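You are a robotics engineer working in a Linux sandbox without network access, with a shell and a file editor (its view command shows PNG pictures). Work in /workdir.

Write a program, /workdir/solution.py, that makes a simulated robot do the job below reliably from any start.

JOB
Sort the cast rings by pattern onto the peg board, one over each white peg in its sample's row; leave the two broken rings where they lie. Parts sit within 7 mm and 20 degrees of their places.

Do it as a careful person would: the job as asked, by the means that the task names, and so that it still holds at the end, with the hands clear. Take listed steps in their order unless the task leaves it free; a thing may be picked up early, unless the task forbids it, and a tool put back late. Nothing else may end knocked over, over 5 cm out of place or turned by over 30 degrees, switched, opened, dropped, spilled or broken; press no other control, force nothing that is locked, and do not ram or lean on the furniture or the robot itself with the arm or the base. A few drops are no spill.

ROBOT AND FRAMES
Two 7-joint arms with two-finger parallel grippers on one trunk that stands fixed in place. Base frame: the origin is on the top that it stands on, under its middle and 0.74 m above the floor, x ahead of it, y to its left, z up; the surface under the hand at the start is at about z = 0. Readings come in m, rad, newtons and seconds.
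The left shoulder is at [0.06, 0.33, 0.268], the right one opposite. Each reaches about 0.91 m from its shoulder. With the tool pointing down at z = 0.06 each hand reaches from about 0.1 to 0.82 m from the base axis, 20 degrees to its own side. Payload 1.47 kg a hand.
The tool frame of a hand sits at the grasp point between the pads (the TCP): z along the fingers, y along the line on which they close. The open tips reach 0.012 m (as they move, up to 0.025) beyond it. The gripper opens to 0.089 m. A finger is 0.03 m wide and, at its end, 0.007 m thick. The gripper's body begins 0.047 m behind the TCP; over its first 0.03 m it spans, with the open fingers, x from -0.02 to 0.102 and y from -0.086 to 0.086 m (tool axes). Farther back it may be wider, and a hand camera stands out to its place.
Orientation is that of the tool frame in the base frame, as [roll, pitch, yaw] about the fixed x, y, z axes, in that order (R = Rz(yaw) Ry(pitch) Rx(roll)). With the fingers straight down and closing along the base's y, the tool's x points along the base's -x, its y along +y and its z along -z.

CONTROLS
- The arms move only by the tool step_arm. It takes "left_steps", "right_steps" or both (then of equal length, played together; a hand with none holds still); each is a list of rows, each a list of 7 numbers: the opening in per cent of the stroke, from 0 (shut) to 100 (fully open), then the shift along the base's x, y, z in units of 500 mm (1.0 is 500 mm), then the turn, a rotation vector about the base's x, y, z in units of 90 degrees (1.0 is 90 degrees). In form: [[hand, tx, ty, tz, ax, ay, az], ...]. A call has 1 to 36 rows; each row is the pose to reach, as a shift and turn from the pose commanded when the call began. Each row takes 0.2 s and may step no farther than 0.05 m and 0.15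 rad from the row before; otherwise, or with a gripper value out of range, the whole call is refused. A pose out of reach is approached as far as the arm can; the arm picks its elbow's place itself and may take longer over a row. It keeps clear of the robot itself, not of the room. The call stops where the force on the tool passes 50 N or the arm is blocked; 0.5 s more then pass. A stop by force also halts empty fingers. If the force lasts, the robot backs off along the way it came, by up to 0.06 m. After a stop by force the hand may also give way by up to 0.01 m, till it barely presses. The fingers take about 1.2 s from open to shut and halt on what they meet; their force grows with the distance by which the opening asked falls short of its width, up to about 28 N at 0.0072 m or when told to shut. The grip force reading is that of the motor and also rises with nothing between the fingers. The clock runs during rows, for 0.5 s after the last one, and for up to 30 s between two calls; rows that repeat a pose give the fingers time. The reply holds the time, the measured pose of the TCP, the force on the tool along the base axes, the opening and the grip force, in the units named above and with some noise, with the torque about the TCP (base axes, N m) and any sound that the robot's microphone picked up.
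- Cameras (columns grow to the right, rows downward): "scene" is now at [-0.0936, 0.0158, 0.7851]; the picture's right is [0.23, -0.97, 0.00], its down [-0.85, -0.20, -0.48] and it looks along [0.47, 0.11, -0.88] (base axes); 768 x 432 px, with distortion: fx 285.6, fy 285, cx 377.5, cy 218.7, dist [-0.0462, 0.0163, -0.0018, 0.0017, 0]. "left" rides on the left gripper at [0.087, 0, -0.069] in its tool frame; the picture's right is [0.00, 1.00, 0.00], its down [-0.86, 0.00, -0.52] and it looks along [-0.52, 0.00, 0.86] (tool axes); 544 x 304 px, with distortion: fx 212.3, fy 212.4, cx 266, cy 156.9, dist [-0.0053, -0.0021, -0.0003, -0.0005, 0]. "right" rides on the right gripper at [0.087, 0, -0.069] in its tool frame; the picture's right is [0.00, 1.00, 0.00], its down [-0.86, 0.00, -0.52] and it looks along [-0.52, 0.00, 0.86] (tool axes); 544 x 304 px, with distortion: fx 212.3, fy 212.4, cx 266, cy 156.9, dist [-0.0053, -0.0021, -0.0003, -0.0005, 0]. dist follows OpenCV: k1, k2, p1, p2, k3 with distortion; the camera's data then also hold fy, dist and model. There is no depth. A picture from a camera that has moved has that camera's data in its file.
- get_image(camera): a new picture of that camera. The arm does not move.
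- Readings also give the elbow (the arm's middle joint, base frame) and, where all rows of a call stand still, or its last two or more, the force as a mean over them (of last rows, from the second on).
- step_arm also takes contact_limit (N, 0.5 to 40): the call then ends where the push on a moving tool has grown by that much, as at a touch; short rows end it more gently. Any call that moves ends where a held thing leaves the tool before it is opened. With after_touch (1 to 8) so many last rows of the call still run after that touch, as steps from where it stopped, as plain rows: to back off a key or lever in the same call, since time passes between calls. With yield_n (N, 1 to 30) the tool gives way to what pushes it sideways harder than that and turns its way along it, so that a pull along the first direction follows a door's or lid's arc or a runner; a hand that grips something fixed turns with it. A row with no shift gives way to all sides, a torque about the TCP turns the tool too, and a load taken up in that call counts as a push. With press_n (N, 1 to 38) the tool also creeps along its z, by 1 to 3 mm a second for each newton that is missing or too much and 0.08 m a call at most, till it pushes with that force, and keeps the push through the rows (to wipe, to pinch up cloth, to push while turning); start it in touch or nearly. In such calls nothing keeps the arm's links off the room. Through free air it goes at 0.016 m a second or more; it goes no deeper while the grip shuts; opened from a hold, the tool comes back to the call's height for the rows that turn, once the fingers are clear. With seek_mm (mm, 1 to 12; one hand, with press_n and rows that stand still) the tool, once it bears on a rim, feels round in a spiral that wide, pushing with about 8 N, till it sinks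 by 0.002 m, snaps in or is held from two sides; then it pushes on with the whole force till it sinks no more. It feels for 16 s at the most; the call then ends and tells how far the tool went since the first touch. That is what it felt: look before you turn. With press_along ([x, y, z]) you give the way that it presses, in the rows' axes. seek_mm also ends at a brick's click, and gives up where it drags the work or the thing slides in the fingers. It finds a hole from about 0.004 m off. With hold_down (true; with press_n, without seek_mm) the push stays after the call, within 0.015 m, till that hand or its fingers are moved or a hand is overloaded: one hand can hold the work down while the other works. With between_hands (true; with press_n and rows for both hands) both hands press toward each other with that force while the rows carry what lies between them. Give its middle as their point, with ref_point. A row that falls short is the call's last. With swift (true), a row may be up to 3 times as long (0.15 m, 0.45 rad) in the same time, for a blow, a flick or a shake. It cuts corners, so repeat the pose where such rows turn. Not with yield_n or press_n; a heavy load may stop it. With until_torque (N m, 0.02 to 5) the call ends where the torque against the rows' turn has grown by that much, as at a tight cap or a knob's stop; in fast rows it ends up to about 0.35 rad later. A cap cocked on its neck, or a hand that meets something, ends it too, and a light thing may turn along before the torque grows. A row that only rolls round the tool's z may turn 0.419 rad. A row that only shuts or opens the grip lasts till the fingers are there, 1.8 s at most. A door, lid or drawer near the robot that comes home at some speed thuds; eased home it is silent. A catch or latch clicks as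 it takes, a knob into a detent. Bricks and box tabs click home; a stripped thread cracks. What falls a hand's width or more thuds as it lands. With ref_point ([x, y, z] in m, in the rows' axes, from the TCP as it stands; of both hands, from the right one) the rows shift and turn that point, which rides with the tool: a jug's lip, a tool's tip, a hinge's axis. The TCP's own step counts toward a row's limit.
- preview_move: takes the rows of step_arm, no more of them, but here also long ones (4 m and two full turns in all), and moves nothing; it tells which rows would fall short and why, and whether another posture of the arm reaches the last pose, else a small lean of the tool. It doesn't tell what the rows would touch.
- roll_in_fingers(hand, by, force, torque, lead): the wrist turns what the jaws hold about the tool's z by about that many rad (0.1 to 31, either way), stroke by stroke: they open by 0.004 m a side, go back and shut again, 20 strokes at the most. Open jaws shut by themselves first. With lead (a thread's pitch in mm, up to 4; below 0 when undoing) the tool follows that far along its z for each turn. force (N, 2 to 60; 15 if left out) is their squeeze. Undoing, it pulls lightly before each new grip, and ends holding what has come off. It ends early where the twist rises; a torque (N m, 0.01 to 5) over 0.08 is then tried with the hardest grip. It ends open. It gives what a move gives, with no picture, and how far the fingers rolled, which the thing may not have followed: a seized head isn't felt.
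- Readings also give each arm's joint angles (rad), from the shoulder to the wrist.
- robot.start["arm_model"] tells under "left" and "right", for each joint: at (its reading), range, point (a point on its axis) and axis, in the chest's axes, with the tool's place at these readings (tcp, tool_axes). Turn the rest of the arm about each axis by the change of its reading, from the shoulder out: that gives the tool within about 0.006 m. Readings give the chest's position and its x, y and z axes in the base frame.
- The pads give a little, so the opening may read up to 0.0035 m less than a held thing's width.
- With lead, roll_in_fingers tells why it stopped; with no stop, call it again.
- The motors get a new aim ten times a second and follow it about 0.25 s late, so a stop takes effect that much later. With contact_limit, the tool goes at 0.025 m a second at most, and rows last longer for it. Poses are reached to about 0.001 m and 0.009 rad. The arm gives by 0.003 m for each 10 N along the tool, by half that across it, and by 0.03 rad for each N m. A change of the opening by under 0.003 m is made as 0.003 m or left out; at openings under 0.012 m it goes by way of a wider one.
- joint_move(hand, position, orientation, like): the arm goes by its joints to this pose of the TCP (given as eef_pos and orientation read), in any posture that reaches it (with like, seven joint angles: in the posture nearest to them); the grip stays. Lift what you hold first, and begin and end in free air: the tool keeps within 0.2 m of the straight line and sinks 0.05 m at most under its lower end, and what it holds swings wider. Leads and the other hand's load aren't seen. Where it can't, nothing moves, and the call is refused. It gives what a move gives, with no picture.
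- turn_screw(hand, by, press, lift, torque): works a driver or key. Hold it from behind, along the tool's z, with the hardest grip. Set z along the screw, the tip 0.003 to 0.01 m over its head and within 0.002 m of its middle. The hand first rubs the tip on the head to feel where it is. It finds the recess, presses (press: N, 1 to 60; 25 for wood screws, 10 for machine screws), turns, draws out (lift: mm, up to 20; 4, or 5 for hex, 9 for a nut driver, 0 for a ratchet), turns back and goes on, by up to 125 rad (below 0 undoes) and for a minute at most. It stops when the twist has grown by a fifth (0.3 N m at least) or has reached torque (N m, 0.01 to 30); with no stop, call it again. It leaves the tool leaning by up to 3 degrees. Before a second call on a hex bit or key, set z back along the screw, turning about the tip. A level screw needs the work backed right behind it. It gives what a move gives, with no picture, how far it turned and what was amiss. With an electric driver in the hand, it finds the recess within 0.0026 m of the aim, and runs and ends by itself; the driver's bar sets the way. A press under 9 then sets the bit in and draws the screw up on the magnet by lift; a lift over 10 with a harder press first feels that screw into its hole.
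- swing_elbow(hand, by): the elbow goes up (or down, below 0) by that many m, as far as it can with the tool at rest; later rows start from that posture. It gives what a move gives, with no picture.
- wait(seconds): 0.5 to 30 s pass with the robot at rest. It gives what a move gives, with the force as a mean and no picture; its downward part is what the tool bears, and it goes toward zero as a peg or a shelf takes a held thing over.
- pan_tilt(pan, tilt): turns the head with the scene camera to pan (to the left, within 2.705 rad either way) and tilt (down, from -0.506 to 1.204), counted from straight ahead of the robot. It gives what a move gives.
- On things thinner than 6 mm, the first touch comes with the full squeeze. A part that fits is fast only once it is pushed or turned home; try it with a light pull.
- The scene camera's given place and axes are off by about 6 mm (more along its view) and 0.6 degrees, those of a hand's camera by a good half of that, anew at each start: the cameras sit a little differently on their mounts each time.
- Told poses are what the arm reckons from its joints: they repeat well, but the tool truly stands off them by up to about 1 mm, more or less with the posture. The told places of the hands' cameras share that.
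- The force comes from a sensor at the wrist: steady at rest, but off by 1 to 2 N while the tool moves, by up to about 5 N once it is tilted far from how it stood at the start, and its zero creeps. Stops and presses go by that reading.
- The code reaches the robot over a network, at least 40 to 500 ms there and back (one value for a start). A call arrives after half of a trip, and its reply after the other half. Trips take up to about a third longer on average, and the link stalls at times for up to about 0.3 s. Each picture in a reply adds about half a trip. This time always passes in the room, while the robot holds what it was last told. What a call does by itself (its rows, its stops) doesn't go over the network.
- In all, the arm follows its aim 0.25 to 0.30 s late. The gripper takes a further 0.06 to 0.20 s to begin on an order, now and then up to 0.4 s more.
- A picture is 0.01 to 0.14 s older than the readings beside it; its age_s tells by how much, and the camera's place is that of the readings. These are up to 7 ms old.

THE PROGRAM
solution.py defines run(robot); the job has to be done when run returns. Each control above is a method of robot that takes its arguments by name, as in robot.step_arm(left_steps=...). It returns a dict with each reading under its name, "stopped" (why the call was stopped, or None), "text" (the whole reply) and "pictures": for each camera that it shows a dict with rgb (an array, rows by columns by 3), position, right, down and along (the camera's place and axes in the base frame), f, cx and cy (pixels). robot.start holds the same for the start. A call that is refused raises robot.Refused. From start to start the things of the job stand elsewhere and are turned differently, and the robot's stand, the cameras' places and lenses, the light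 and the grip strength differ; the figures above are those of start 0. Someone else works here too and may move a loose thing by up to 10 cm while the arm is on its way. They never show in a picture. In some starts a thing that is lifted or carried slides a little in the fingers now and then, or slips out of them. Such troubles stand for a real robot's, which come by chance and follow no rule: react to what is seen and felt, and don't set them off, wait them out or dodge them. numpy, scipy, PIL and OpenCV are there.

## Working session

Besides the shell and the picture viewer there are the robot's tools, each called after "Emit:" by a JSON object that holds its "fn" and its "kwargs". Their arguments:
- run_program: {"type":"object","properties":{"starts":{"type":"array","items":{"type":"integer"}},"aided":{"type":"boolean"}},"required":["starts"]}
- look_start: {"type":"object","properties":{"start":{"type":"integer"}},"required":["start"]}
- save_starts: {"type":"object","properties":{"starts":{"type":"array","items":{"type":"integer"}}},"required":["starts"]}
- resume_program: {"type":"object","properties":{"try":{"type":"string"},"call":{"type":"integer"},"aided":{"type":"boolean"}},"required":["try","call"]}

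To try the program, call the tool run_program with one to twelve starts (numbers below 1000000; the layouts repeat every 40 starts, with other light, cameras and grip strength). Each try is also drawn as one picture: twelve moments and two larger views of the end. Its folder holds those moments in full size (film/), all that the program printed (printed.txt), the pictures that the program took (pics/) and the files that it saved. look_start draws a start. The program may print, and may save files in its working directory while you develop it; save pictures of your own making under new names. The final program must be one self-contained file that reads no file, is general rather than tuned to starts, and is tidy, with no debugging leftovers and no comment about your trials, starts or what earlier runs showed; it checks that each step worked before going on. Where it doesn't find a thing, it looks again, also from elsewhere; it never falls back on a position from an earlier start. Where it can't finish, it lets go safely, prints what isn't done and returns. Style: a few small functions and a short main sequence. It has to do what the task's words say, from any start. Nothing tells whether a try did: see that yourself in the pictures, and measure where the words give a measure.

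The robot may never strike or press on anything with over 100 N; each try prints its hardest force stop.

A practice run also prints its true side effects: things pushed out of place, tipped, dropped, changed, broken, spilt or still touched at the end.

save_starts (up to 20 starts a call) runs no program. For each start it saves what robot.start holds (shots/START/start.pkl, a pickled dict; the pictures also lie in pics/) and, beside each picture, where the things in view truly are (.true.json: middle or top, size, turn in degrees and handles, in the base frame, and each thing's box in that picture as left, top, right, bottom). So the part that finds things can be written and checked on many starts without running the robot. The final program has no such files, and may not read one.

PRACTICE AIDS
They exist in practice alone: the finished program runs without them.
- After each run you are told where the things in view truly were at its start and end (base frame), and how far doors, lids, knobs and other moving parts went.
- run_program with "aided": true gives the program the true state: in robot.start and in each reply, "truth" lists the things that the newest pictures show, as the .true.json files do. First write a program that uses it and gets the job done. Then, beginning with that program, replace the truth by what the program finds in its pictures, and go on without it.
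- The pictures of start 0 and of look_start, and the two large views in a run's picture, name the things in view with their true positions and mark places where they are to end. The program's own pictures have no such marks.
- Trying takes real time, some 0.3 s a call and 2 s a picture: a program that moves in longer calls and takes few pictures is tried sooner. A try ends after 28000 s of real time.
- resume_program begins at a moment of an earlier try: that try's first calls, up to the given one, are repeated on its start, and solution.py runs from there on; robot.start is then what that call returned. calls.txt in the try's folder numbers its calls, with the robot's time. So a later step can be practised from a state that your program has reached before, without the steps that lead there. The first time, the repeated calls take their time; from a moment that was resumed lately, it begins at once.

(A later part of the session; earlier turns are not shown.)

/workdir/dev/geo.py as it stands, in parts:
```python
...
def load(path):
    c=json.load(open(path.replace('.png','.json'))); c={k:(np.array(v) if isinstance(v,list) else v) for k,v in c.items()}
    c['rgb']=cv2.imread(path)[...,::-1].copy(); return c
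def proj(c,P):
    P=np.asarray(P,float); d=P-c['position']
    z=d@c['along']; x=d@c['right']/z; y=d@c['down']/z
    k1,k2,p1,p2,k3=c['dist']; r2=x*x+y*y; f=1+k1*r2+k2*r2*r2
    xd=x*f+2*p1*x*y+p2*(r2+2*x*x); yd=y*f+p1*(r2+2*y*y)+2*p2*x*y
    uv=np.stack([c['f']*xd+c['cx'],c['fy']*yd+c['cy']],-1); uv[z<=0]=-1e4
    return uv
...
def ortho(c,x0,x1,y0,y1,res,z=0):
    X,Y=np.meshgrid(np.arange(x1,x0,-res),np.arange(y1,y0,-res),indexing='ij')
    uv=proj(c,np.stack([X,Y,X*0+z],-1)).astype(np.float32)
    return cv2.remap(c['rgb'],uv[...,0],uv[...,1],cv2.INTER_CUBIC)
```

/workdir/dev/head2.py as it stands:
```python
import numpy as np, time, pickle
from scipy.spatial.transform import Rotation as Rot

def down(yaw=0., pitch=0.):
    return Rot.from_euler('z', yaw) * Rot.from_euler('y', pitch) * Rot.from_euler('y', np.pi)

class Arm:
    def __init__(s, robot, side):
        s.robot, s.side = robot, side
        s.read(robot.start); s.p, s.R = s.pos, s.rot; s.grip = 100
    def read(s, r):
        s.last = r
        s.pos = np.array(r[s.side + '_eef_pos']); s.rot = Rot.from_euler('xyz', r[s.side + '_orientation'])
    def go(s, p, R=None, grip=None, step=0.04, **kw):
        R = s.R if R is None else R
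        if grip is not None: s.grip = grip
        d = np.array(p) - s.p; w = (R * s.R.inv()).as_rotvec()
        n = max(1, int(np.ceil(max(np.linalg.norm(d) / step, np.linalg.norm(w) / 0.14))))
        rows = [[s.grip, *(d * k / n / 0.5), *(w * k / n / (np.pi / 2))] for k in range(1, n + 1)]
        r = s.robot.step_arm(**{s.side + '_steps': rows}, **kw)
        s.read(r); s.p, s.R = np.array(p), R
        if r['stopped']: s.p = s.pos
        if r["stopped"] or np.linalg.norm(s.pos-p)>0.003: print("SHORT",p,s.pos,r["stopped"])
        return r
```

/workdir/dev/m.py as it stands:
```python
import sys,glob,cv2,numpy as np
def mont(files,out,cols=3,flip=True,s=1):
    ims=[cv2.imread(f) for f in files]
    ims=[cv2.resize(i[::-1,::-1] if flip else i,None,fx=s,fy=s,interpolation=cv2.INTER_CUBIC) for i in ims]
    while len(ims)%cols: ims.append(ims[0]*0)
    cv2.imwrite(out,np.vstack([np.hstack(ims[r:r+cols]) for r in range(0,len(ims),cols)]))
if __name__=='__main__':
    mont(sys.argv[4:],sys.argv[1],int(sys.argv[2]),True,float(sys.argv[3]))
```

View /workdir/dev/v1.png

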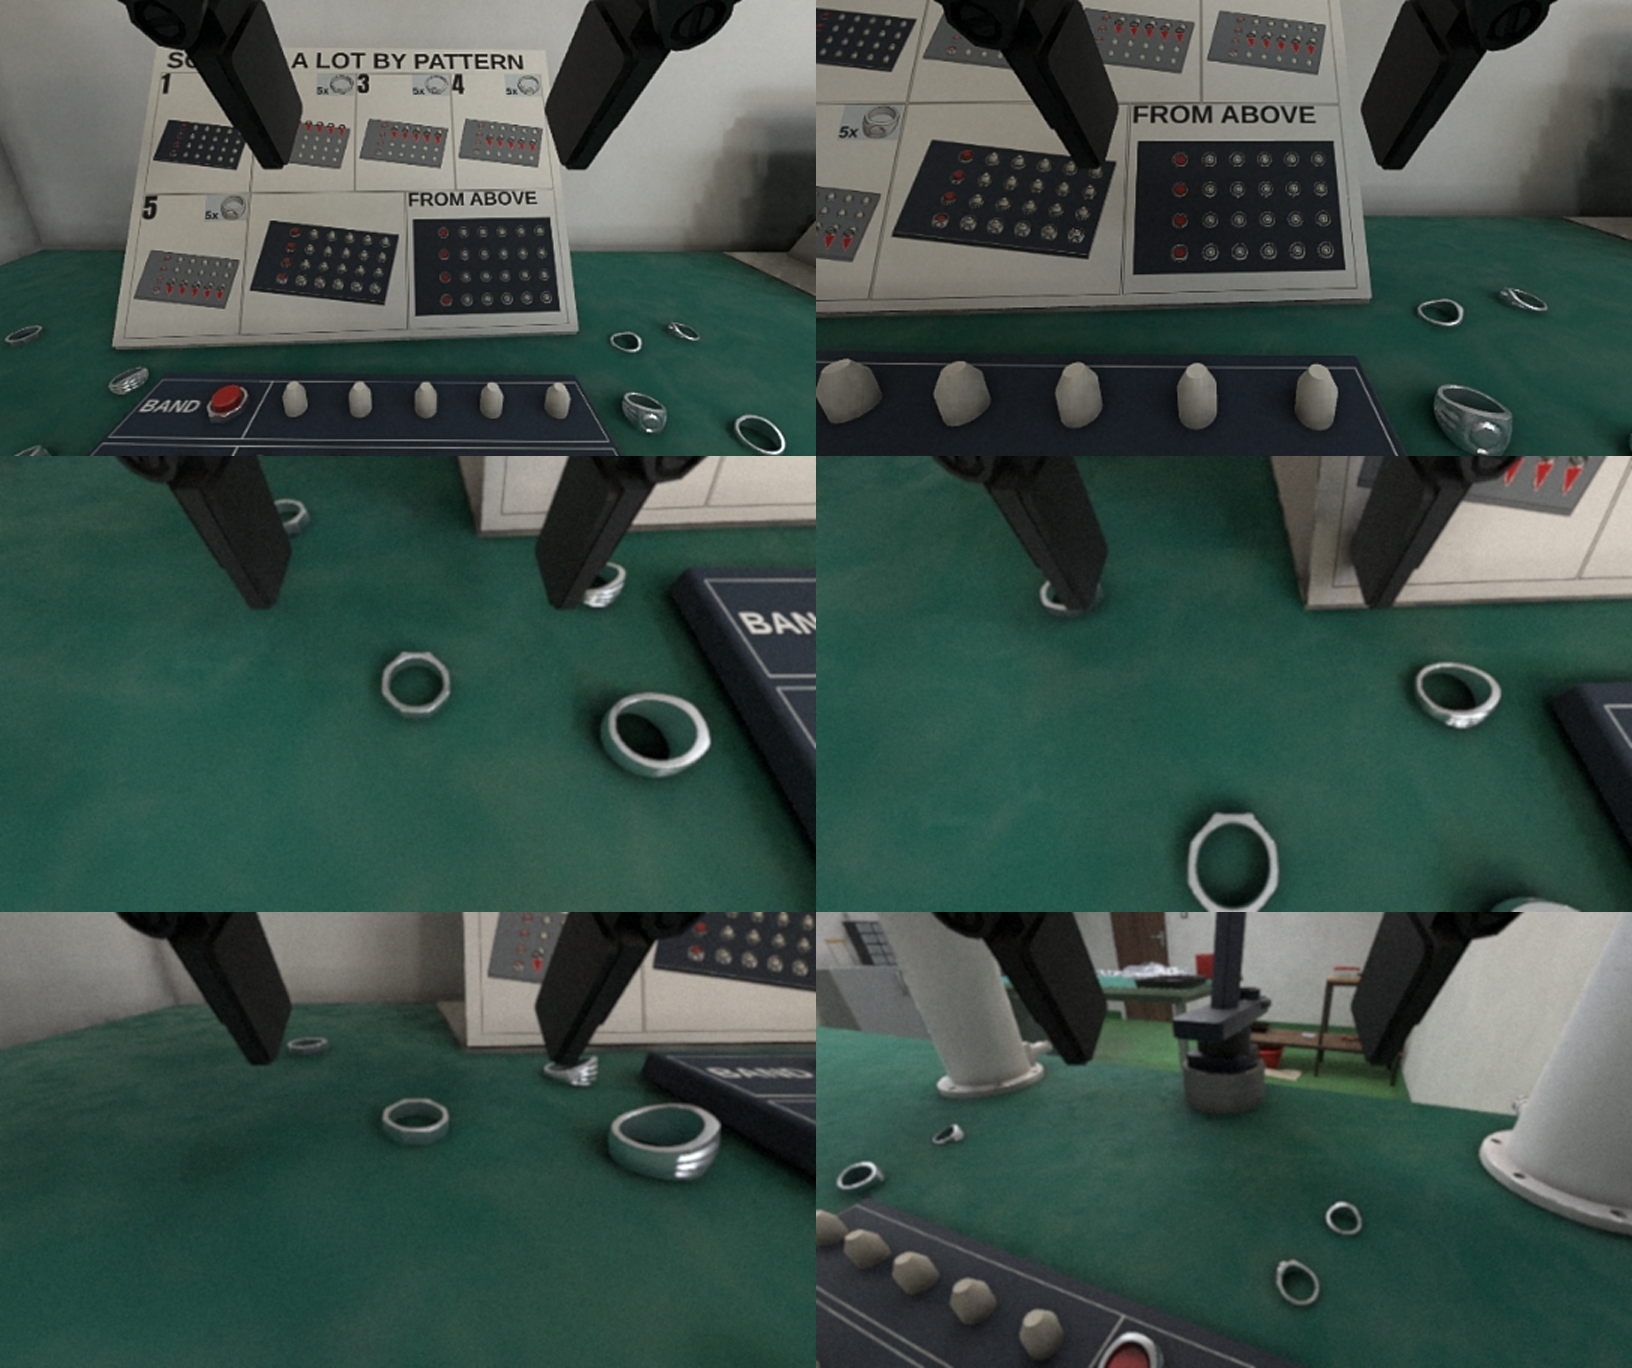

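```bash
cd /workdir; cat > dev/kin.py <<'E'
import numpy as np
from scipy.spatial.transform import Rotation as Rot
class Kin:
    def __init__(s,start,side):
        m=start['arm_model'][side]; s.side=side
        s.at=np.array(m['at']); s.pt=np.array(m['point'])+start['chest position']; s.ax=np.array(m['axis'])
        s.ax/=np.linalg.norm(s.ax,axis=1,keepdims=True)
        s.tcp=np.array(m['tcp'])+start['chest position']; s.R=np.array(m['tool_axes']).T
    def frames(s,q):
        R=np.eye(3);t=np.zeros(3);out=[]
        for a,p,d in zip(s.ax,s.pt,np.array(q)-s.at):
            Ri=Rot.from_rotvec(a*d).as_matrix()
            t=t+R@(p-Ri@p); R=R@Ri; out.append((R,t))
        return out
E
cat > dev/a.py <<'E'
import sys; sys.path.insert(0,'dev')
from geo import *; from kin import *
np.set_printoptions(precision=4,suppress=True)
for i in (0,4):
  s=pickle.load(open(f'shots/{i}/start.pkl','rb'))
  for side in ('left','right'):
    k=Kin(s,side); F=k.frames(np.zeros(7))
    print(side)
    for (R,t),p,a in zip(F,k.pt,k.ax): print(R@p+t,R@a)
    print(R@k.tcp+t,(R@k.R).round(3).tolist())
E
python3 dev/a.py
```

```text
left
[0.06   0.33   0.2679] [ 0.  0. -1.]
[0.06   0.33   0.2679] [-0.0001  1.     -0.    ]
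[0.0601 0.33   0.5609] [-0.0001 -0.     -1.    ]
[0.1126 0.33   0.5609] [-0.0001  1.     -0.    ]
[0.035  0.33   0.9035] [-0.      0.0001 -1.    ]
[0.035  0.33   0.9035] [-0.0001  1.      0.    ]
[-0.041   0.33    1.0005] [ 0.  0. -1.]
[-0.0409  0.3299  1.1503] [[-1.0, 0.0, -0.0], [-0.0, -1.0, -0.0], [-0.0, -0.0, 1.0]]
right
[ 0.06   -0.33    0.2679] [0. 0. 1.]
[ 0.06   -0.33    0.2679] [-0.0001  1.      0.    ]
[ 0.0599 -0.33    0.5609] [-0. -0.  1.]
[ 0.1125 -0.33    0.561 ] [-0.0001  1.      0.    ]
[ 0.0349 -0.33    0.9035] [-0.0001 -0.      1.    ]
[ 0.0349 -0.33    0.9035] [-0.  1. -0.]
[-0.0411 -0.33    1.0005] [-0.0002 -0.0001  1.    ]
[-0.0411 -0.33    1.1503] [[-1.0, 0.0, -0.0], [-0.0, -1.0, -0.0], [-0.0, -0.0, 1.0]]
left
[0.06   0.33   0.2681] [ 0.  0. -1.]
[0.06   0.33   0.2681] [0.0001 1.     0.    ]
[0.06   0.33   0.5611] [-0.      0.0001 -1.    ]
[0.1125 0.33   0.5611] [0. 1. 0.]
[0.035  0.3299 0.9036] [-0.0001  0.0001 -1.    ]
[0.035  0.3299 0.9036] [-0.      1.      0.0001]
[-0.041   0.3299  1.0006] [-0.0002  0.0001 -1.    ]
[-0.0409  0.3299  1.1504] [[-1.0, 0.0, 0.0], [-0.0, -1.0, -0.0], [0.0, -0.0, 1.0]]
right
[ 0.06   -0.33    0.2681] [0. 0. 1.]
[ 0.06   -0.33    0.2681] [-0.0001  1.      0.    ]
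[ 0.0601 -0.33    0.5611] [-0. -0.  1.]
[ 0.1126 -0.33    0.5611] [-0.  1.  0.]
[ 0.035  -0.3301  0.9035] [-0. -0.  1.]
[ 0.035  -0.3301  0.9035] [-0.0001  1.      0.    ]
[-0.041  -0.33    1.0005] [-0. -0.  1.]
[-0.0411 -0.33    1.1503] [[-1.0, 0.0, -0.0], [-0.0, -1.0, -0.0], [-0.0, -0.0, 1.0]]
```

```bash
cd /workdir; cat >> dev/kin.py <<'E'
# capsules in the zero posture of the right arm, from the shoulder: link, a, b, radius
CAPS=[(0,(0,0,-.11),(0,0,0),.05),(0,(0,0,0),(0,.10,0),.052),
 (1,(0,.10,0),(0,.10,.10),.052),(1,(0,.10,.10),(0,0,.17),.05),
 (2,(0,0,.17),(0,0,.22),.048),(2,(0,0,.22),(.0525,0,.293),.046),(2,(.0525,0,.293),(.0525,.085,.293),.046),
 (3,(.0525,.085,.293),(.02,.085,.35),.046),(3,(.02,.085,.35),(-.025,0,.42),.044),
 (4,(-.025,0,.42),(-.025,0,.5),.042),(4,(-.025,0,.5),(-.025,.06,.58),.04),(4,(-.025,.06,.58),(-.025,.06,.6355),.04),
 (5,(-.025,.06,.6355),(-.025,-.02,.6355),.04),(5,(-.025,-.01,.6355),(-.101,0,.6355),.04),(5,(-.101,0,.6355),(-.101,0,.74),.04)]
def spheres(k,q,caps=CAPS):
    Z=k.frames(np.zeros(7)); F=k.frames(q); out=[]; m=np.array([1,-1 if k.side=='left' else 1,1])
    for l,a,b,r in caps:
        for u in np.linspace(0,1,4):
            p=k.pt[0]+(np.array(a)*(1-u)+np.array(b)*u)*m*[1,-1,1]
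            p=Z[l][0].T@(p-Z[l][1]); out.append((*(F[l][0]@p+F[l][1]),r))
    return np.array(out)
def draw(c,sp,s=2):
    import cv2; from geo import proj
    im=cv2.resize(c['rgb'][...,::-1],None,fx=s,fy=s,interpolation=cv2.INTER_CUBIC); m=np.zeros(im.shape[:2],np.uint8)
    g=np.random.randn(300,3); g/=np.linalg.norm(g,axis=1,keepdims=True)
    for *p,r in sp:
        uv=proj(c,np.array(p)+g*r)*s
        if np.abs(uv).max()<5000: cv2.fillConvexPoly(m,cv2.convexHull(uv.astype(np.int32)),255)
    cs,_=cv2.findContours(m,cv2.RETR_LIST,cv2.CHAIN_APPROX_NONE); cv2.drawContours(im,cs,-1,(0,0,255),1)
    return im
E
cat > dev/a.py <<'E'
import sys; sys.path.insert(0,'dev')
from geo import *; from kin import *
ims=[]
for i in (0,5,10,18):
    s=pickle.load(open(f'shots/{i}/start.pkl','rb'))
    sp=np.vstack([spheres(Kin(s,side),s[side+'_joint angles']) for side in ('left','right')])
    ims.append(draw(s['pictures']['scene'],sp,1.1))
cv2.imwrite('dev/v1.png',np.vstack([np.hstack(ims[:2]),np.hstack(ims[2:4])]))
E
python3 dev/a.py
```

```text
(no output)
```

View /workdir/dev/v1.png

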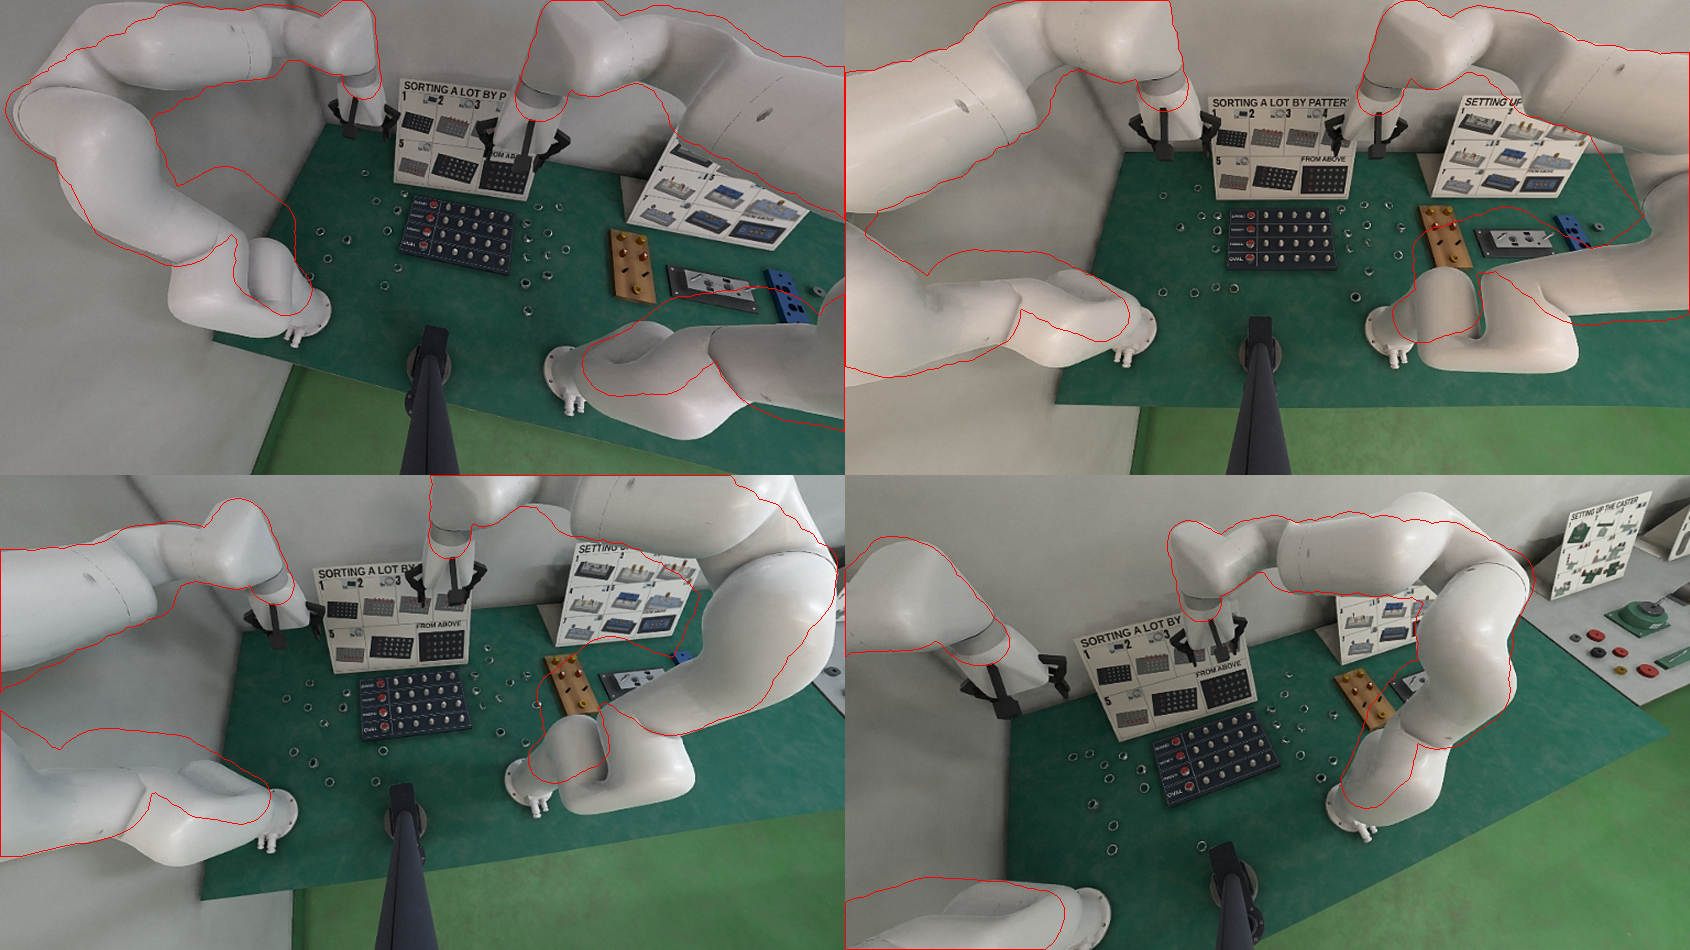

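```bash
cd /workdir; cat > dev/a.py <<'E'
import sys; sys.path.insert(0,'dev')
from geo import *; from kin import *
ims=[]
def caps(e,w):
  return [(0,(0,0,-.11),(0,0,0),.05),(0,(0,0,0),(0,-.10,0),.05),
 (1,(0,-.10,0),(0,-.10,.08),.05),(1,(0,-.10,.08),(0,0,.17),.048),
 (2,(0,0,.17),(0,0,.22),.048),(2,(0,0,.22),(.0525,0,.293),.046),(2,(.0525,0,.293),(.0525,e,.293),.046),
 (3,(.0525,e,.293),(-.025,e,.35),.044),(3,(-.025,e,.35),(-.025,0,.44),.044),
 (4,(-.025,0,.44),(-.025,0,.52),.042),(4,(-.025,0,.52),(-.025,w,.6),.035),(4,(-.025,w,.6),(-.025,w,.6355),.035),
 (5,(-.025,w,.6355),(-.025,0,.6355),.04),(5,(-.025,0,.6355),(-.101,0,.6355),.04),(5,(-.101,0,.6355),(-.101,0,.74),.04)]
for i in (0,10,18):
  for e,w in ((.06,.06),(-.06,-.06)):
    s=pickle.load(open(f'shots/{i}/start.pkl','rb'))
    sp=np.vstack([spheres(Kin(s,side),s[side+'_joint angles'],caps(e,w)) for side in ('left','right')])
    ims.append(draw(s['pictures']['scene'],sp,1.0))
cv2.imwrite('dev/v1.png',np.vstack([np.hstack(ims[:2]),np.hstack(ims[2:4]),np.hstack(ims[4:])]))
E
python3 dev/a.py
```

```text
(no output)
```

View /workdir/dev/v1.png

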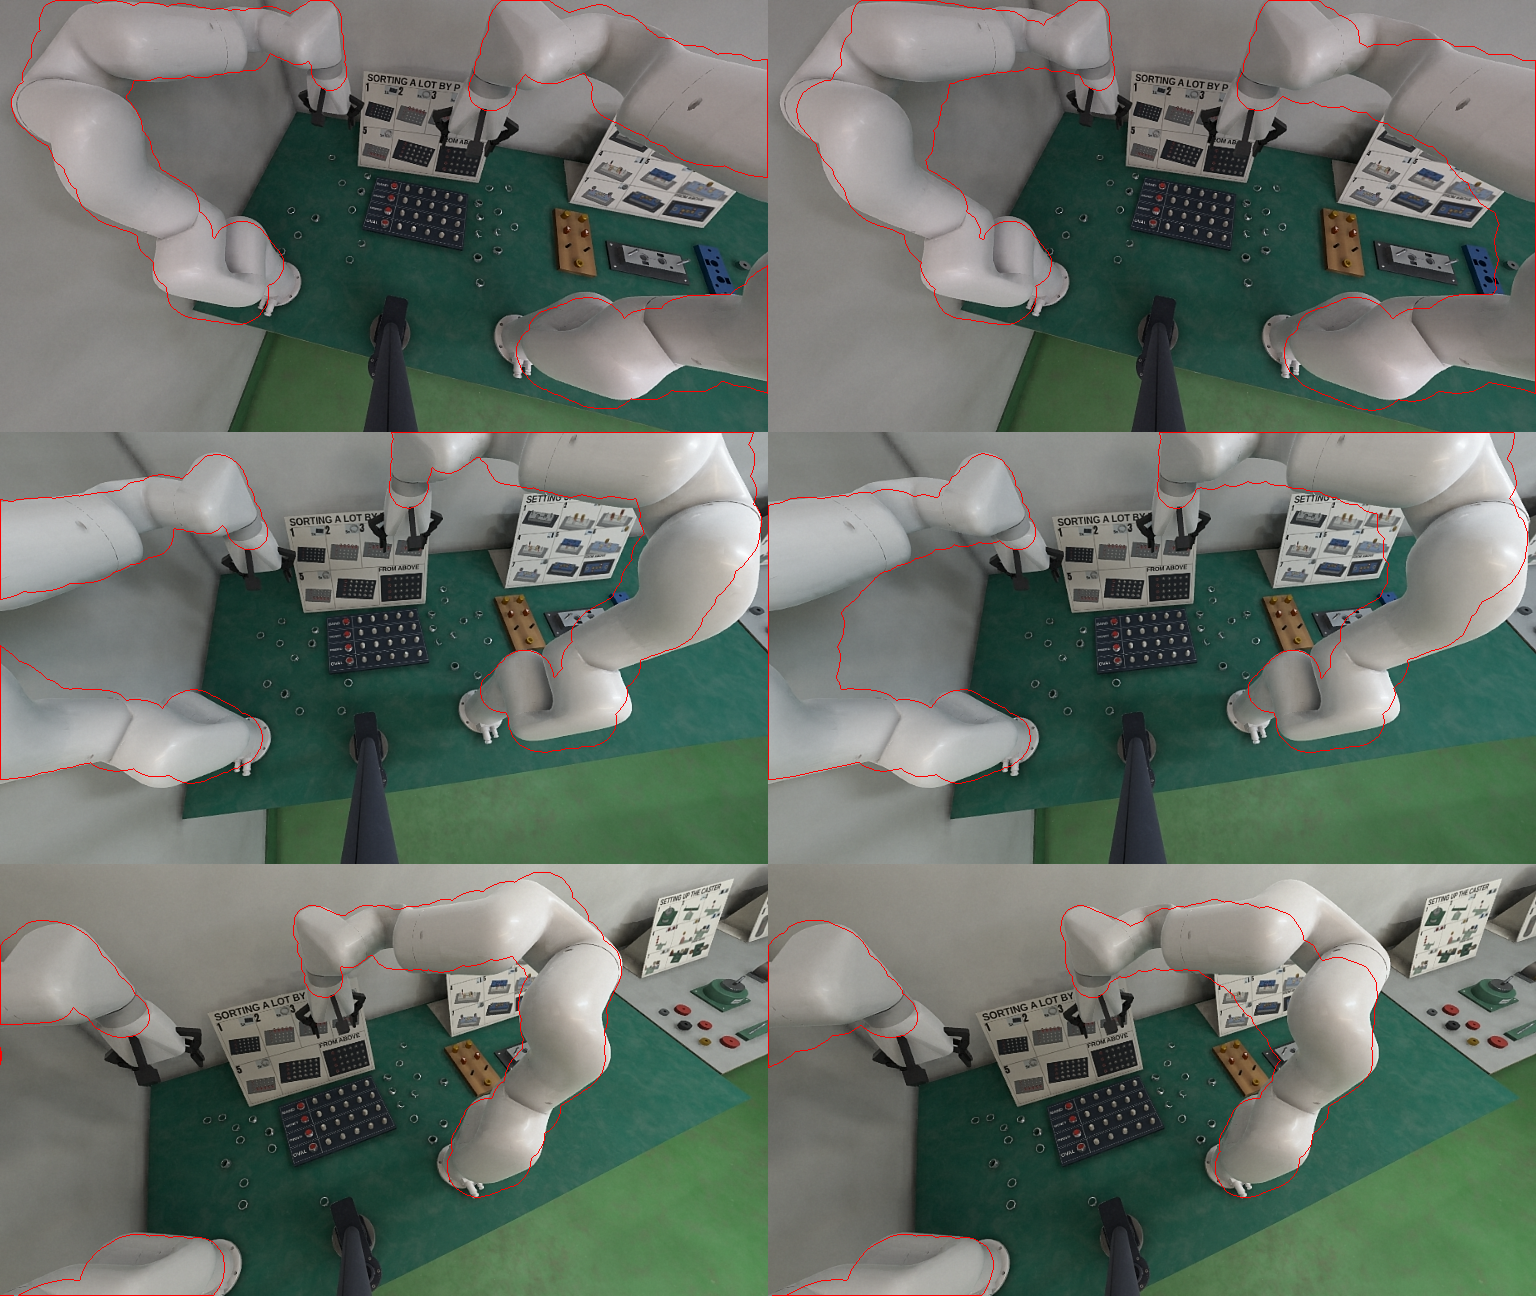

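```bash
cd /workdir; cat dev/head2.py > dev/head3.py; cat >> dev/head3.py <<'E'
rad=np.radians
np.set_printoptions(precision=3,suppress=True)
class Kin:
    def __init__(s,start,side):
        m=start['arm_model'][side]; s.side=side
        s.at=np.array(m['at']); s.pt=np.array(m['point'])+start['chest position']; s.ax=np.array(m['axis'])
        s.ax/=np.linalg.norm(s.ax,axis=1,keepdims=True)
        s.tcp=np.array(m['tcp'])+start['chest position']; s.R=np.array(m['tool_axes']).T
    def fk(s,q):
        R=np.eye(3);t=np.zeros(3);A=[];P=[]
        for a,p,d in zip(s.ax,s.pt,np.array(q)-s.at):
            Ri=Rot.from_rotvec(a*d).as_matrix()
            t=t+R@(p-Ri@p); R=R@Ri; A.append(R@a); P.append(R@p+t)
        return R@s.tcp+t,R@s.R,np.array(A),np.array(P)
    def ik(s,p,R):
        m=-1 if s.side=='left' else 1
        q=np.array([m*np.arctan2(p[1]-s.pt[0,1],p[0]-s.pt[0,0]),0,0,2.4,0,.8,0.])
        x=R.as_matrix()[:,0]; x0=s.fk(q)[1][:,0]
        q[6]=-m*np.arctan2(np.cross(x0,x)[2],x0@x)
        for _ in range(30):
            t,Rt,A,P=s.fk(q)
            e=np.r_[p-t,(R*Rot.from_matrix(Rt).inv()).as_rotvec()]
            if np.abs(e).max()<1e-4: break
            J=np.vstack([np.cross(A,t-P).T,A.T]); J[:,2]=0
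            d=np.linalg.lstsq(J,e,rcond=1e-3)[0]; q+=d/max(1,np.abs(d).max()/.4)
        q[6]=(q[6]+np.pi)%(2*np.pi)-np.pi
        return q
def jm(A,p,R,verbose=True):
    k=Kin(A.robot.start,A.side); q=k.ik(np.array(p),R); t0=A.robot.wait(seconds=0.5)['t'] if verbose else 0
    try: r=A.robot.joint_move(hand=A.side,position=list(map(float,p)),orientation=R.as_euler('xyz').tolist(),like=q.tolist())
    except A.robot.Refused as e: print('REFUSED',p,q,e); return False
    q0=np.array(A.last[A.side+'_joint angles'])
    A.read(r); A.p,A.R=np.array(p),R
    if verbose: print('JM',p,'like',q,'got',np.array(r[A.side+'_joint angles']),'dq',np.abs(q-q0).max().round(2),'dt',round(r['t']-t0,1),'err',(A.pos-p)*1000,r['stopped'])
    return True
def show(A,tag): print(tag,A.pos,np.array(A.last[A.side+'_joint angles']),A.last[A.side+'_elbow'])
E
cat dev/head3.py > solution.py; cat >> solution.py <<'E'
def run(robot):
    L, R = Arm(robot, 'left'), Arm(robot, 'right')
    jm(R,[0.35,-0.35,0.2],down(rad(-90)))
    print(R.last['text'][-600:])
    jm(L,[0.33,0.2,0.15],down(rad(45)))
    L.go([0.33,0.2,0.15],down(rad(135))); show(L,'roll90')
    L.go([0.33,0.2,0.15],down(rad(225))); show(L,'roll90')
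    L.go([0.33,0.2,0.15],down(rad(290))); show(L,'roll65')
    jm(L,[0.33,0.2,0.15],down(rad(290)))
    L.go([0.33,0.2,0.05]); show(L,'down')
    L.go([0.33,0.2,0.15]); show(L,'up')
    jm(L,[0.33,0.2,0.15],down(rad(135)))
    L.go([0.33,0.2,0.05]); show(L,'down')
    L.go([0.33,0.2,0.09]); show(L,'up')
    L.go([0.36,0.0,0.09]); show(L,'across')
    L.go([0.36,0.0,0.09],down(0)); show(L,'roll-135')
    L.go([0.46,-0.13,0.09]); show(L,'across')
    L.go([0.3,0.05,0.09]); show(L,'across')
    jm(L,[0.33,0.25,0.12],down(rad(0)))
    L.go([0.33,0.25,0.09]); show(L,'down')
    L.go([0.33,0.25,0.05]); show(L,'down')
    L.go([0.33,0.25,0.12]); show(L,'up')
    jm(L,[0.33,0.25,0.12],down(rad(180)))
    jm(L,[0.30,0.33,0.12],down(rad(180),-rad(30)))
    L.go([0.17,0.33,0.06]); show(L,'in')
    robot.get_image(camera='left')
    L.go([0.30,0.33,0.10]); show(L,'out')
    jm(L,[0.30,0.30,0.2],down(rad(180)))
    jm(R,[0.36,-0.03,0.12],down(rad(0)))
    for p,y in (([0.36,-0.03,0.16],0),([0.43,-0.03,0.10],0),([0.38,0.0,0.12],-90),([0.38,-0.08,0.16],-90),([0.33,-0.03,0.15],-180),([0.38,-0.05,0.12],-270)):
        jm(R,p,down(rad(y))); robot.get_image(camera='right')
    jm(R,[0.35,-0.2,0.15],down(rad(-90)))
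    jm(R,[0.35,-0.3,0.15],down(rad(-45),-0.7)); robot.get_image(camera='right')
    jm(R,[0.48,-0.3,0.15],down(rad(-270))*Rot.from_euler('y',-0.7)); robot.get_image(camera='right')
    jm(R,[0.35,-0.3,0.2],down(rad(-180)))
    robot.pan_tilt(pan=0,tilt=1.1); robot.get_image(camera='scene')
E
```

```text
(no output)
```

Emit:
{"fn": "run_program", "kwargs": {"starts": [0]}}

```text
start 0: the program ran to its end; ended at 100 s after 65 calls; force stops 0; side effects: none; picture: runs/006_start0/film.png
truly, at the start (base frame, m): cast band ring middle [0.292, 0.382, 0.003], turned -49.0 degrees; cast band ring middle [0.152, 0.359, 0.003], turned -86.0 degrees; cast band ring middle [0.215, 0.33, 0.003], turned 28.0 degrees; cast band ring middle [0.434, 0.254, 0.003], turned -1.0 degrees; cast band ring middle [0.534, 0.321, 0.003], turned -108.0 degrees; cast signet ring middle [0.174, 0.155, 0.003], turned 176.0 degrees; cast signet ring middle [0.545, -0.298, 0.003], turned 77.0 degrees; cast signet ring middle [0.397, -0.319, 0.003], turned -20.0 degrees; cast signet ring middle [0.53, -0.235, 0.003], turned -71.0 degrees; cast signet ring middle [0.233, 0.133, 0.003], turned -127.0 degrees; cast ribbed ring middle [0.339, 0.193, 0.004], turned -3.0 degrees; cast ribbed ring middle [0.41, -0.21, 0.004], turned 139.0 degrees; cast ribbed ring middle [0.484, 0.178, 0.004], turned -123.0 degrees; cast ribbed ring middle [0.192, -0.222, 0.004], turned 167.0 degrees; cast ribbed ring middle [0.44, -0.265, 0.004], turned -50.0 degrees; cast oval ring middle [0.264, -0.21, 0.006], turned -136.0 degrees
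truly, at the end (base frame, m): cast band ring middle [0.292, 0.382, 0.003], turned -49.0 degrees; cast band ring middle [0.152, 0.359, 0.003], turned -86.0 degrees; cast band ring middle [0.215, 0.33, 0.003], turned 28.0 degrees; cast band ring middle [0.434, 0.254, 0.003], turned -1.0 degrees; cast band ring middle [0.534, 0.321, 0.003], turned -108.0 degrees; cast signet ring middle [0.174, 0.155, 0.003], turned 176.0 degrees; cast signet ring middle [0.397, -0.319, 0.003], turned -20.0 degrees; cast signet ring middle [0.233, 0.133, 0.003], turned -127.0 degrees; cast ribbed ring middle [0.339, 0.193, 0.004], turned -3.0 degrees; cast ribbed ring middle [0.41, -0.21, 0.004], turned 139.0 degrees; cast ribbed ring middle [0.484, 0.178, 0.004], turned -123.0 degrees; cast ribbed ring middle [0.192, -0.222, 0.004], turned 167.0 degrees; cast ribbed ring middle [0.44, -0.265, 0.004], turned -50.0 degrees; cast oval ring middle [0.264, -0.21, 0.006], turned -136.0 degrees; cast oval ring middle [0.458, -0.202, 0.006], turned 166.0 degrees; cast oval ring middle [0.302, -0.267, 0.006], turned -158.0 degrees
841  0.017  0.798  0.274] dq 3.14 dt 4.3 err [ 0.1  0.1 -0.3] None
JM [0.3, 0.33, 0.12] like [-0.    -0.161 -0.     2.539 -0.     1.287 -0.   ] got [ 0.014 -0.162 -0.017  2.539 -0.002  1.286 -0.003] dq 0.49 dt 1.4 err [0.2 0.5 0.2] None
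in [0.17 0.33 0.06] [ 0.01  -0.478 -0.016  3.026 -0.009  1.115  0.   ] [-0.028, 0.332, 0.5521]
out [0.3  0.33 0.1 ] [ 0.014 -0.112 -0.014  2.559 -0.002  1.22  -0.003] [0.079, 0.33, 0.565]
JM [0.3, 0.3, 0.2] like [ 0.124 -0.829  0.     2.788  0.     1.183  0.124] got [ 0.122 -0.833  0.002  2.793  0.003  1.178  0.124] dq 0.72 dt 1.7 err [ 0.  -0.2 -0.5] None
JM [0.36, -0.03, 0.12] like [ 0.785  0.01   0.     2.368  0.     0.764 -2.356] got [ 0.721  0.012  0.066  2.367 -0.003  0.761 -2.351] dq 0.83 dt 1.9 err [ 0.5  0.9 -0.4] None
JM [0.36, -0.03, 0.16] like [ 0.785 -0.062 -0.     2.319  0.     0.885 -2.356] got [ 0.716 -0.061  0.07   2.318  0.003  0.885 -2.358] dq 0.12 dt 1.1 err [ 0.2  0.3 -0.3] None
JM [0.43, -0.03, 0.1] like [ 0.681  0.202  0.     2.19   0.     0.75  -2.46 ] got [ 0.654  0.201  0.03   2.19  -0.012  0.75  -2.45 ] dq 0.26 dt 2.0 err [-0.6  0.2  0.1] None
JM [0.38, 0.0, 0.12] like [ 0.801  0.116  0.     2.237  0.     0.79  -0.77 ] got [ 0.82   0.115 -0.017  2.238 -0.003  0.791 -0.766] dq 1.68 dt 2.7 err [-0.3 -0.2  0. ] None
JM [0.38, -0.08, 0.16] like [ 0.663 -0.121  0.     2.382  0.     0.881 -0.908] got [ 0.74  -0.12  -0.075  2.381 -0.012  0.881 -0.899] dq 0.24 dt 2.0 err [-0.4  0.7  0. ] None
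JM [0.33, -0.03, 0.15] like [ 0.838 -0.112 -0.     2.405  0.     0.849  0.838] got [ 0.703 -0.112  0.134  2.403  0.017  0.852  0.824] dq 1.74 dt 3.6 err [-0.4  0.1  0. ] None
JM [0.38, -0.05, 0.12] like [0.719 0.013 0.    2.364 0.    0.765 2.289] got [ 0.579  0.016  0.138  2.361 -0.002  0.768  2.293] dq 1.47 dt 2.5 err [ 0.5 -0.1  0. ] None
JM [0.35, -0.2, 0.15] like [ 0.421 -0.417 -0.     2.684  0.     0.874 -1.15 ] got [ 0.429 -0.417 -0.007  2.684 -0.009  0.874 -1.138] dq 3.44 dt 4.7 err [0.1 0.1 0.2] None
JM [0.35, -0.3, 0.15] like [ 0.5   -0.683 -0.     2.988 -0.946  0.867 -1.206] got [ 0.492 -0.689  0.007  2.991 -0.941  0.862 -1.211] dq 0.94 dt 2.0 err [-0.4 -0.4  0.4] None
JM [0.48, -0.3, 0.15] like [-0.247  0.078  0.     2.272  0.762  1.132  0.867] got [-0.145  0.08  -0.105  2.269  0.771  1.138  0.859] dq 2.08 dt 3.2 err [0.5 0.1 0.3] None
JM [0.35, -0.3, 0.2] like [ 0.103 -0.604 -0.     2.663  0.     1.083  0.103] got [ 0.099 -0.611  0.002  2.669  0.002  1.077  0.098] dq 0.77 dt 1.7 err [-0.1 -0.5 -0.4] None
```

```bash
cd /workdir; grep -v -E "^(left_|right_|chest|head|t:)" runs/006_start0/printed.txt | head -22 | cut -c1-220;  python3 dev/m.py dev/v1.png 3 1.1 $(ls runs/006_start0/pics/*left.png | tail -1) $(ls runs/006_start0/pics/*right.png | tail -8); ls runs/006_start0/pics/*png
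```

```text
JM [0.35, -0.35, 0.2] like [-0.069 -0.608  0.     2.665  0.     1.084 -1.64 ] got [-0.045 -0.604 -0.021  2.663 -0.01   1.086 -1.63 ] dq 0.82 dt 2.6 err [0.8 0.8 0. ] None
0.0]
JM [0.33, 0.2, 0.15] like [ 0.449 -0.491 -0.     2.739  0.     0.893 -1.907] got [ 0.461 -0.492 -0.014  2.74  -0.007  0.894 -1.899] dq 0.91 dt 1.8 err [-0.1  0.5  0.1] None
roll90 [0.33 0.2  0.15] [ 0.182 -0.504  0.269  2.735  0.166  0.906 -0.466] [-0.038, 0.3341, 0.5491]
roll90 [0.33 0.2  0.15] [-0.131 -0.579  0.578  2.726  0.379  0.948  0.927] [-0.059, 0.285, 0.5371]
roll65 [0.33 0.2  0.15] [-0.361 -0.684  0.798  2.71   0.557  1.021  1.915] [-0.073, 0.2401, 0.5179]
JM [0.33, 0.2, 0.15] like [ 0.449 -0.491 -0.     2.739  0.     0.893  2.368] got [ 0.452 -0.49  -0.003  2.74  -0.003  0.89   2.37 ] dq 0.81 dt 1.8 err [ 0.3  0.  -0.3] None
down [0.329 0.2   0.05 ] [ 0.433 -0.188  0.017  2.852  0.007  0.478  2.365] [0.0571, 0.3309, 0.5659]
up [0.329 0.2   0.15 ] [ 0.45  -0.497 -0.002  2.747 -0.002  0.887  2.37 ] [-0.024, 0.3711, 0.551]
JM [0.33, 0.2, 0.15] like [ 0.449 -0.491 -0.     2.739  0.     0.893 -0.337] got [ 0.449 -0.49   0.     2.74   0.     0.892 -0.335] dq 2.71 dt 3.9 err [-0.1  0.1 -0.2] None
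down [0.33  0.201 0.05 ] [ 0.443 -0.185  0.003  2.848  0.002  0.482 -0.335] [0.058, 0.331, 0.5662]
up [0.33 0.2  0.09] [ 0.443 -0.335  0.005  2.824  0.003  0.649 -0.335] [0.0179, 0.35, 0.5618]
across [ 0.36 -0.    0.09] [ 0.606  0.141  0.229  2.311 -0.049  0.696  0.082] [0.1292, 0.268, 0.5511]
roll-135 [0.36 0.   0.09] [ 0.389  0.15   0.443  2.314 -0.099  0.691 -2.239] [0.135, 0.275, 0.5512]
across [ 0.461 -0.13   0.09 ] [ 0.574  0.646  0.353  1.583 -0.257  0.958 -2.131] [0.2311, 0.198, 0.4719]
across [0.299 0.051 0.09 ] [ 0.4   -0.108  0.469  2.597  0.082  0.637 -2.34 ] [0.064, 0.3019, 0.5639]
JM [0.33, 0.25, 0.12] like [ 0.288 -0.498 -0.     2.842  0.     0.798 -2.853] got [ 0.288 -0.494 -0.002  2.84   0.002  0.799 -2.859] dq 0.51 dt 1.6 err [ 0.1  0.2 -0.1] None
down [0.33 0.25 0.09] [ 0.291 -0.403 -0.003  2.876 -0.002  0.674 -2.855] [-0.0039, 0.349, 0.558]
down [0.33  0.251 0.05 ] [ 0.295 -0.244 -0.01   2.906 -0.003  0.485 -2.855] [0.041, 0.3359, 0.5649]
up [0.329 0.25  0.12 ] [ 0.302 -0.501 -0.016  2.845 -0.01   0.798 -2.848] [-0.0299, 0.359, 0.5499]
JM [0.33, 0.25, 0.12] like [ 0.288 -0.498  0.     2.841  0.     0.798  0.288] got [ 0.265 -0.497  0.023  2.841  0.017  0.798  0.274] dq 3.14 dt 4.3 err [ 0.1  0.1 -0.3] None
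JM [0.3, 0.33, 0.12] like [-0.    -0.161 -0.     2.539 -0.     1.287 -0.   ] got [ 0.014 -0.162 -0.017  2.539 -0.002  1.286 -0.003] dq 0.49 dt 1.4 err [0.2 0.5 0.2] None
runs/006_start0/pics/000_left.png
runs/006_start0/pics/000_right.png
runs/006_start0/pics/000_scene.png
runs/006_start0/pics/037_left.png
runs/006_start0/pics/047_right.png
runs/006_start0/pics/051_right.png
runs/006_start0/pics/054_right.png
runs/006_start0/pics/058_right.png
runs/006_start0/pics/062_right.png
runs/006_start0/pics/065_right.png
runs/006_start0/pics/072_right.png
runs/006_start0/pics/076_right.png
runs/006_start0/pics/080_scene.png
```

View /workdir/dev/v1.png

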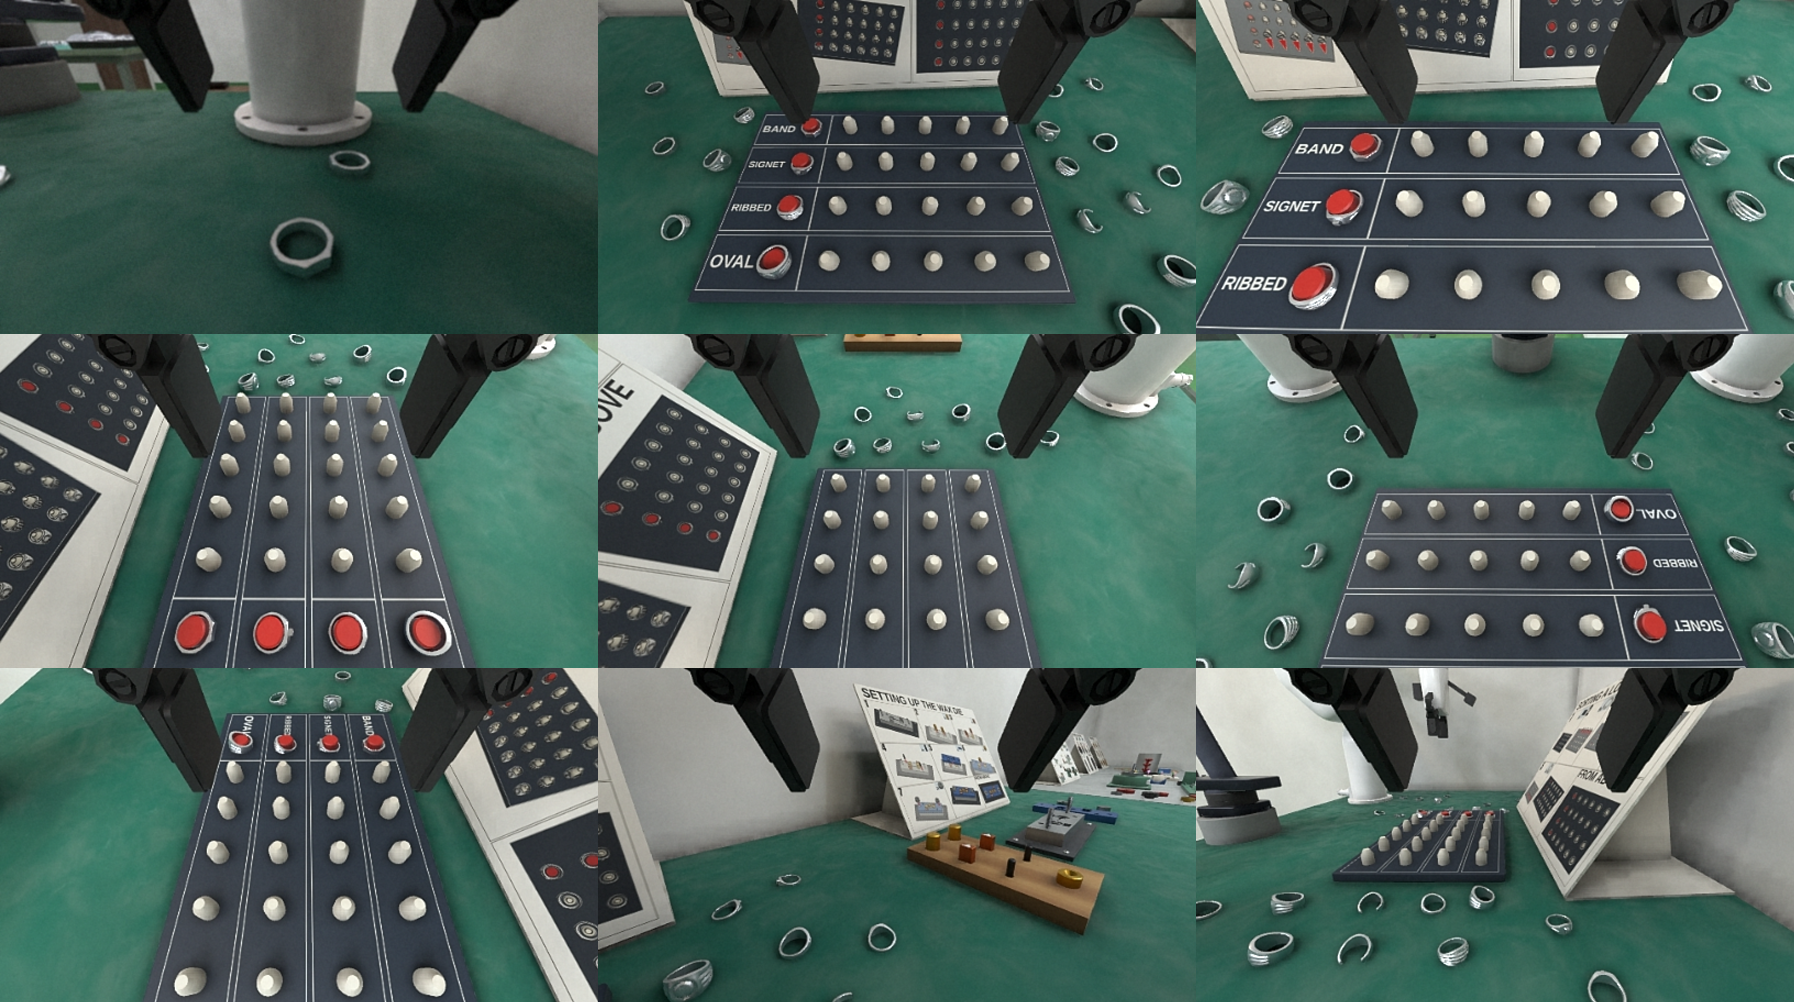

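```bash
cd /workdir; cat > dev/a.py <<'E'
import sys,glob; sys.path.insert(0,'dev')
from geo import *
from scipy.optimize import least_squares
from scipy.spatial.transform import Rotation as Rot
from scipy.ndimage import map_coordinates
np.set_printoptions(precision=4,suppress=True)
fs=[f'runs/006_start0/pics/{n:03d}_right.png' for n in (47,51,54,58,62,65)]+[f'runs/003_start0/pics/{n:03d}_right.png' for n in (2,4,6,9,11,13)]
V=[load(f) for f in fs]
def corr(c,e):
    A=np.array([c['right'],c['down'],c['along']]); B=Rot.from_rotvec(e[3:6]).as_matrix()@A
    return dict(c,position=c['position']+e[:3]@A,right=B[0],down=B[1],along=B[2])
def pegs(b):
    i,j=np.meshgrid(np.arange(4)-1.5,np.arange(5)-2,indexing='ij'); u=i.ravel()*b[3]; v=j.ravel()*b[4]
    return np.stack([b[0]+u*np.cos(b[2])-v*np.sin(b[2]),b[1]+u*np.sin(b[2])+v*np.cos(b[2])],1)
a=np.linspace(0,2*np.pi,36,endpoint=False); circ=np.stack([np.cos(a),np.sin(a)],1)
def shape(s): return np.vstack([np.c_[circ*r,np.full(36,z)] for r,z in ((s[1],s[0]),(s[1],s[2]),(s[3],s[4]))])
x=np.r_[np.zeros(6),.378,-.04,0,.048,.044,.012,.007,.027,.003,.036]
obs=[]
for n,c in enumerate(V):
    g=c['rgb'].min(2).astype(np.float32)
    m=cv2.morphologyEx((g>88).astype(np.uint8),cv2.MORPH_OPEN,np.ones((5,5),np.uint8))
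    cs,_=cv2.findContours(cv2.resize(cv2.dilate(m,np.ones((3,3),np.uint8))*g,None,fx=4,fy=4,interpolation=cv2.INTER_LINEAR).__gt__(85).astype(np.uint8),cv2.RETR_EXTERNAL,cv2.CHAIN_APPROX_NONE)
    cs=[(k[:,0]+.5)/4-.5 for k in cs if len(k)>60]
    for i,p in enumerate(pegs(x[6:11])):
        uv=proj(c,shape(x[11:])+[*p,0]); ar=cv2.contourArea(cv2.convexHull(uv.astype(np.float32)))
        if uv.min()<3 or uv[:,0].max()>540 or uv[:,1].max()>300: continue
        k=min(cs,key=lambda k:np.linalg.norm(k.mean(0)-uv.mean(0))); k32=k.astype(np.float32)
        if np.linalg.norm(k.mean(0)-uv.mean(0))<16 and .7<cv2.contourArea(k32)/ar<1.4 and cv2.contourArea(k32)>.93*cv2.contourArea(cv2.convexHull(k32)): obs.append((n,i,(k@circ[::3].T).max(0)))
print(len(obs))
def res(x):
    C=[corr(c,x) for c in V]; P=pegs(x[6:11]); S=shape(x[11:])
    return np.concatenate([(proj(C[n],S+[*P[i],0])@circ[::3].T).max(0)-h for n,i,h in obs])
r=least_squares(res,x,loss='soft_l1',f_scale=.5,x_scale=.001); x=r.x
print(x[:6],x[6:11],x[11:],np.median(abs(r.fun)))
np.save('dev/cal0r.npy',x)
c=corr(V[0],x); o=ortho(c,.25,.55,-.2,.2,.0004,x[11])[...,::-1].copy()
for p in pegs(x[6:11]): cv2.circle(o,(int((.2-p[1])/.0004),int((.55-p[0])/.0004)),17,(0,0,255))
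cv2.imwrite('dev/v1.png',o)
c=load('runs/005_start0/pics/005_right.png'); cv2.imwrite('dev/v2.png',cv2.resize(c['rgb'][...,::-1],None,fx=2,fy=2))
E
python3 dev/a.py
```

```text
79
[ 0.0015 -0.0668  0.1208  0.0005 -0.0056  0.0015] [ 0.3792 -0.0532 -0.0003  0.0478  0.0429] [-0.1195  0.0071 -0.1102  0.0038 -0.1031] 0.2613021027700295
```

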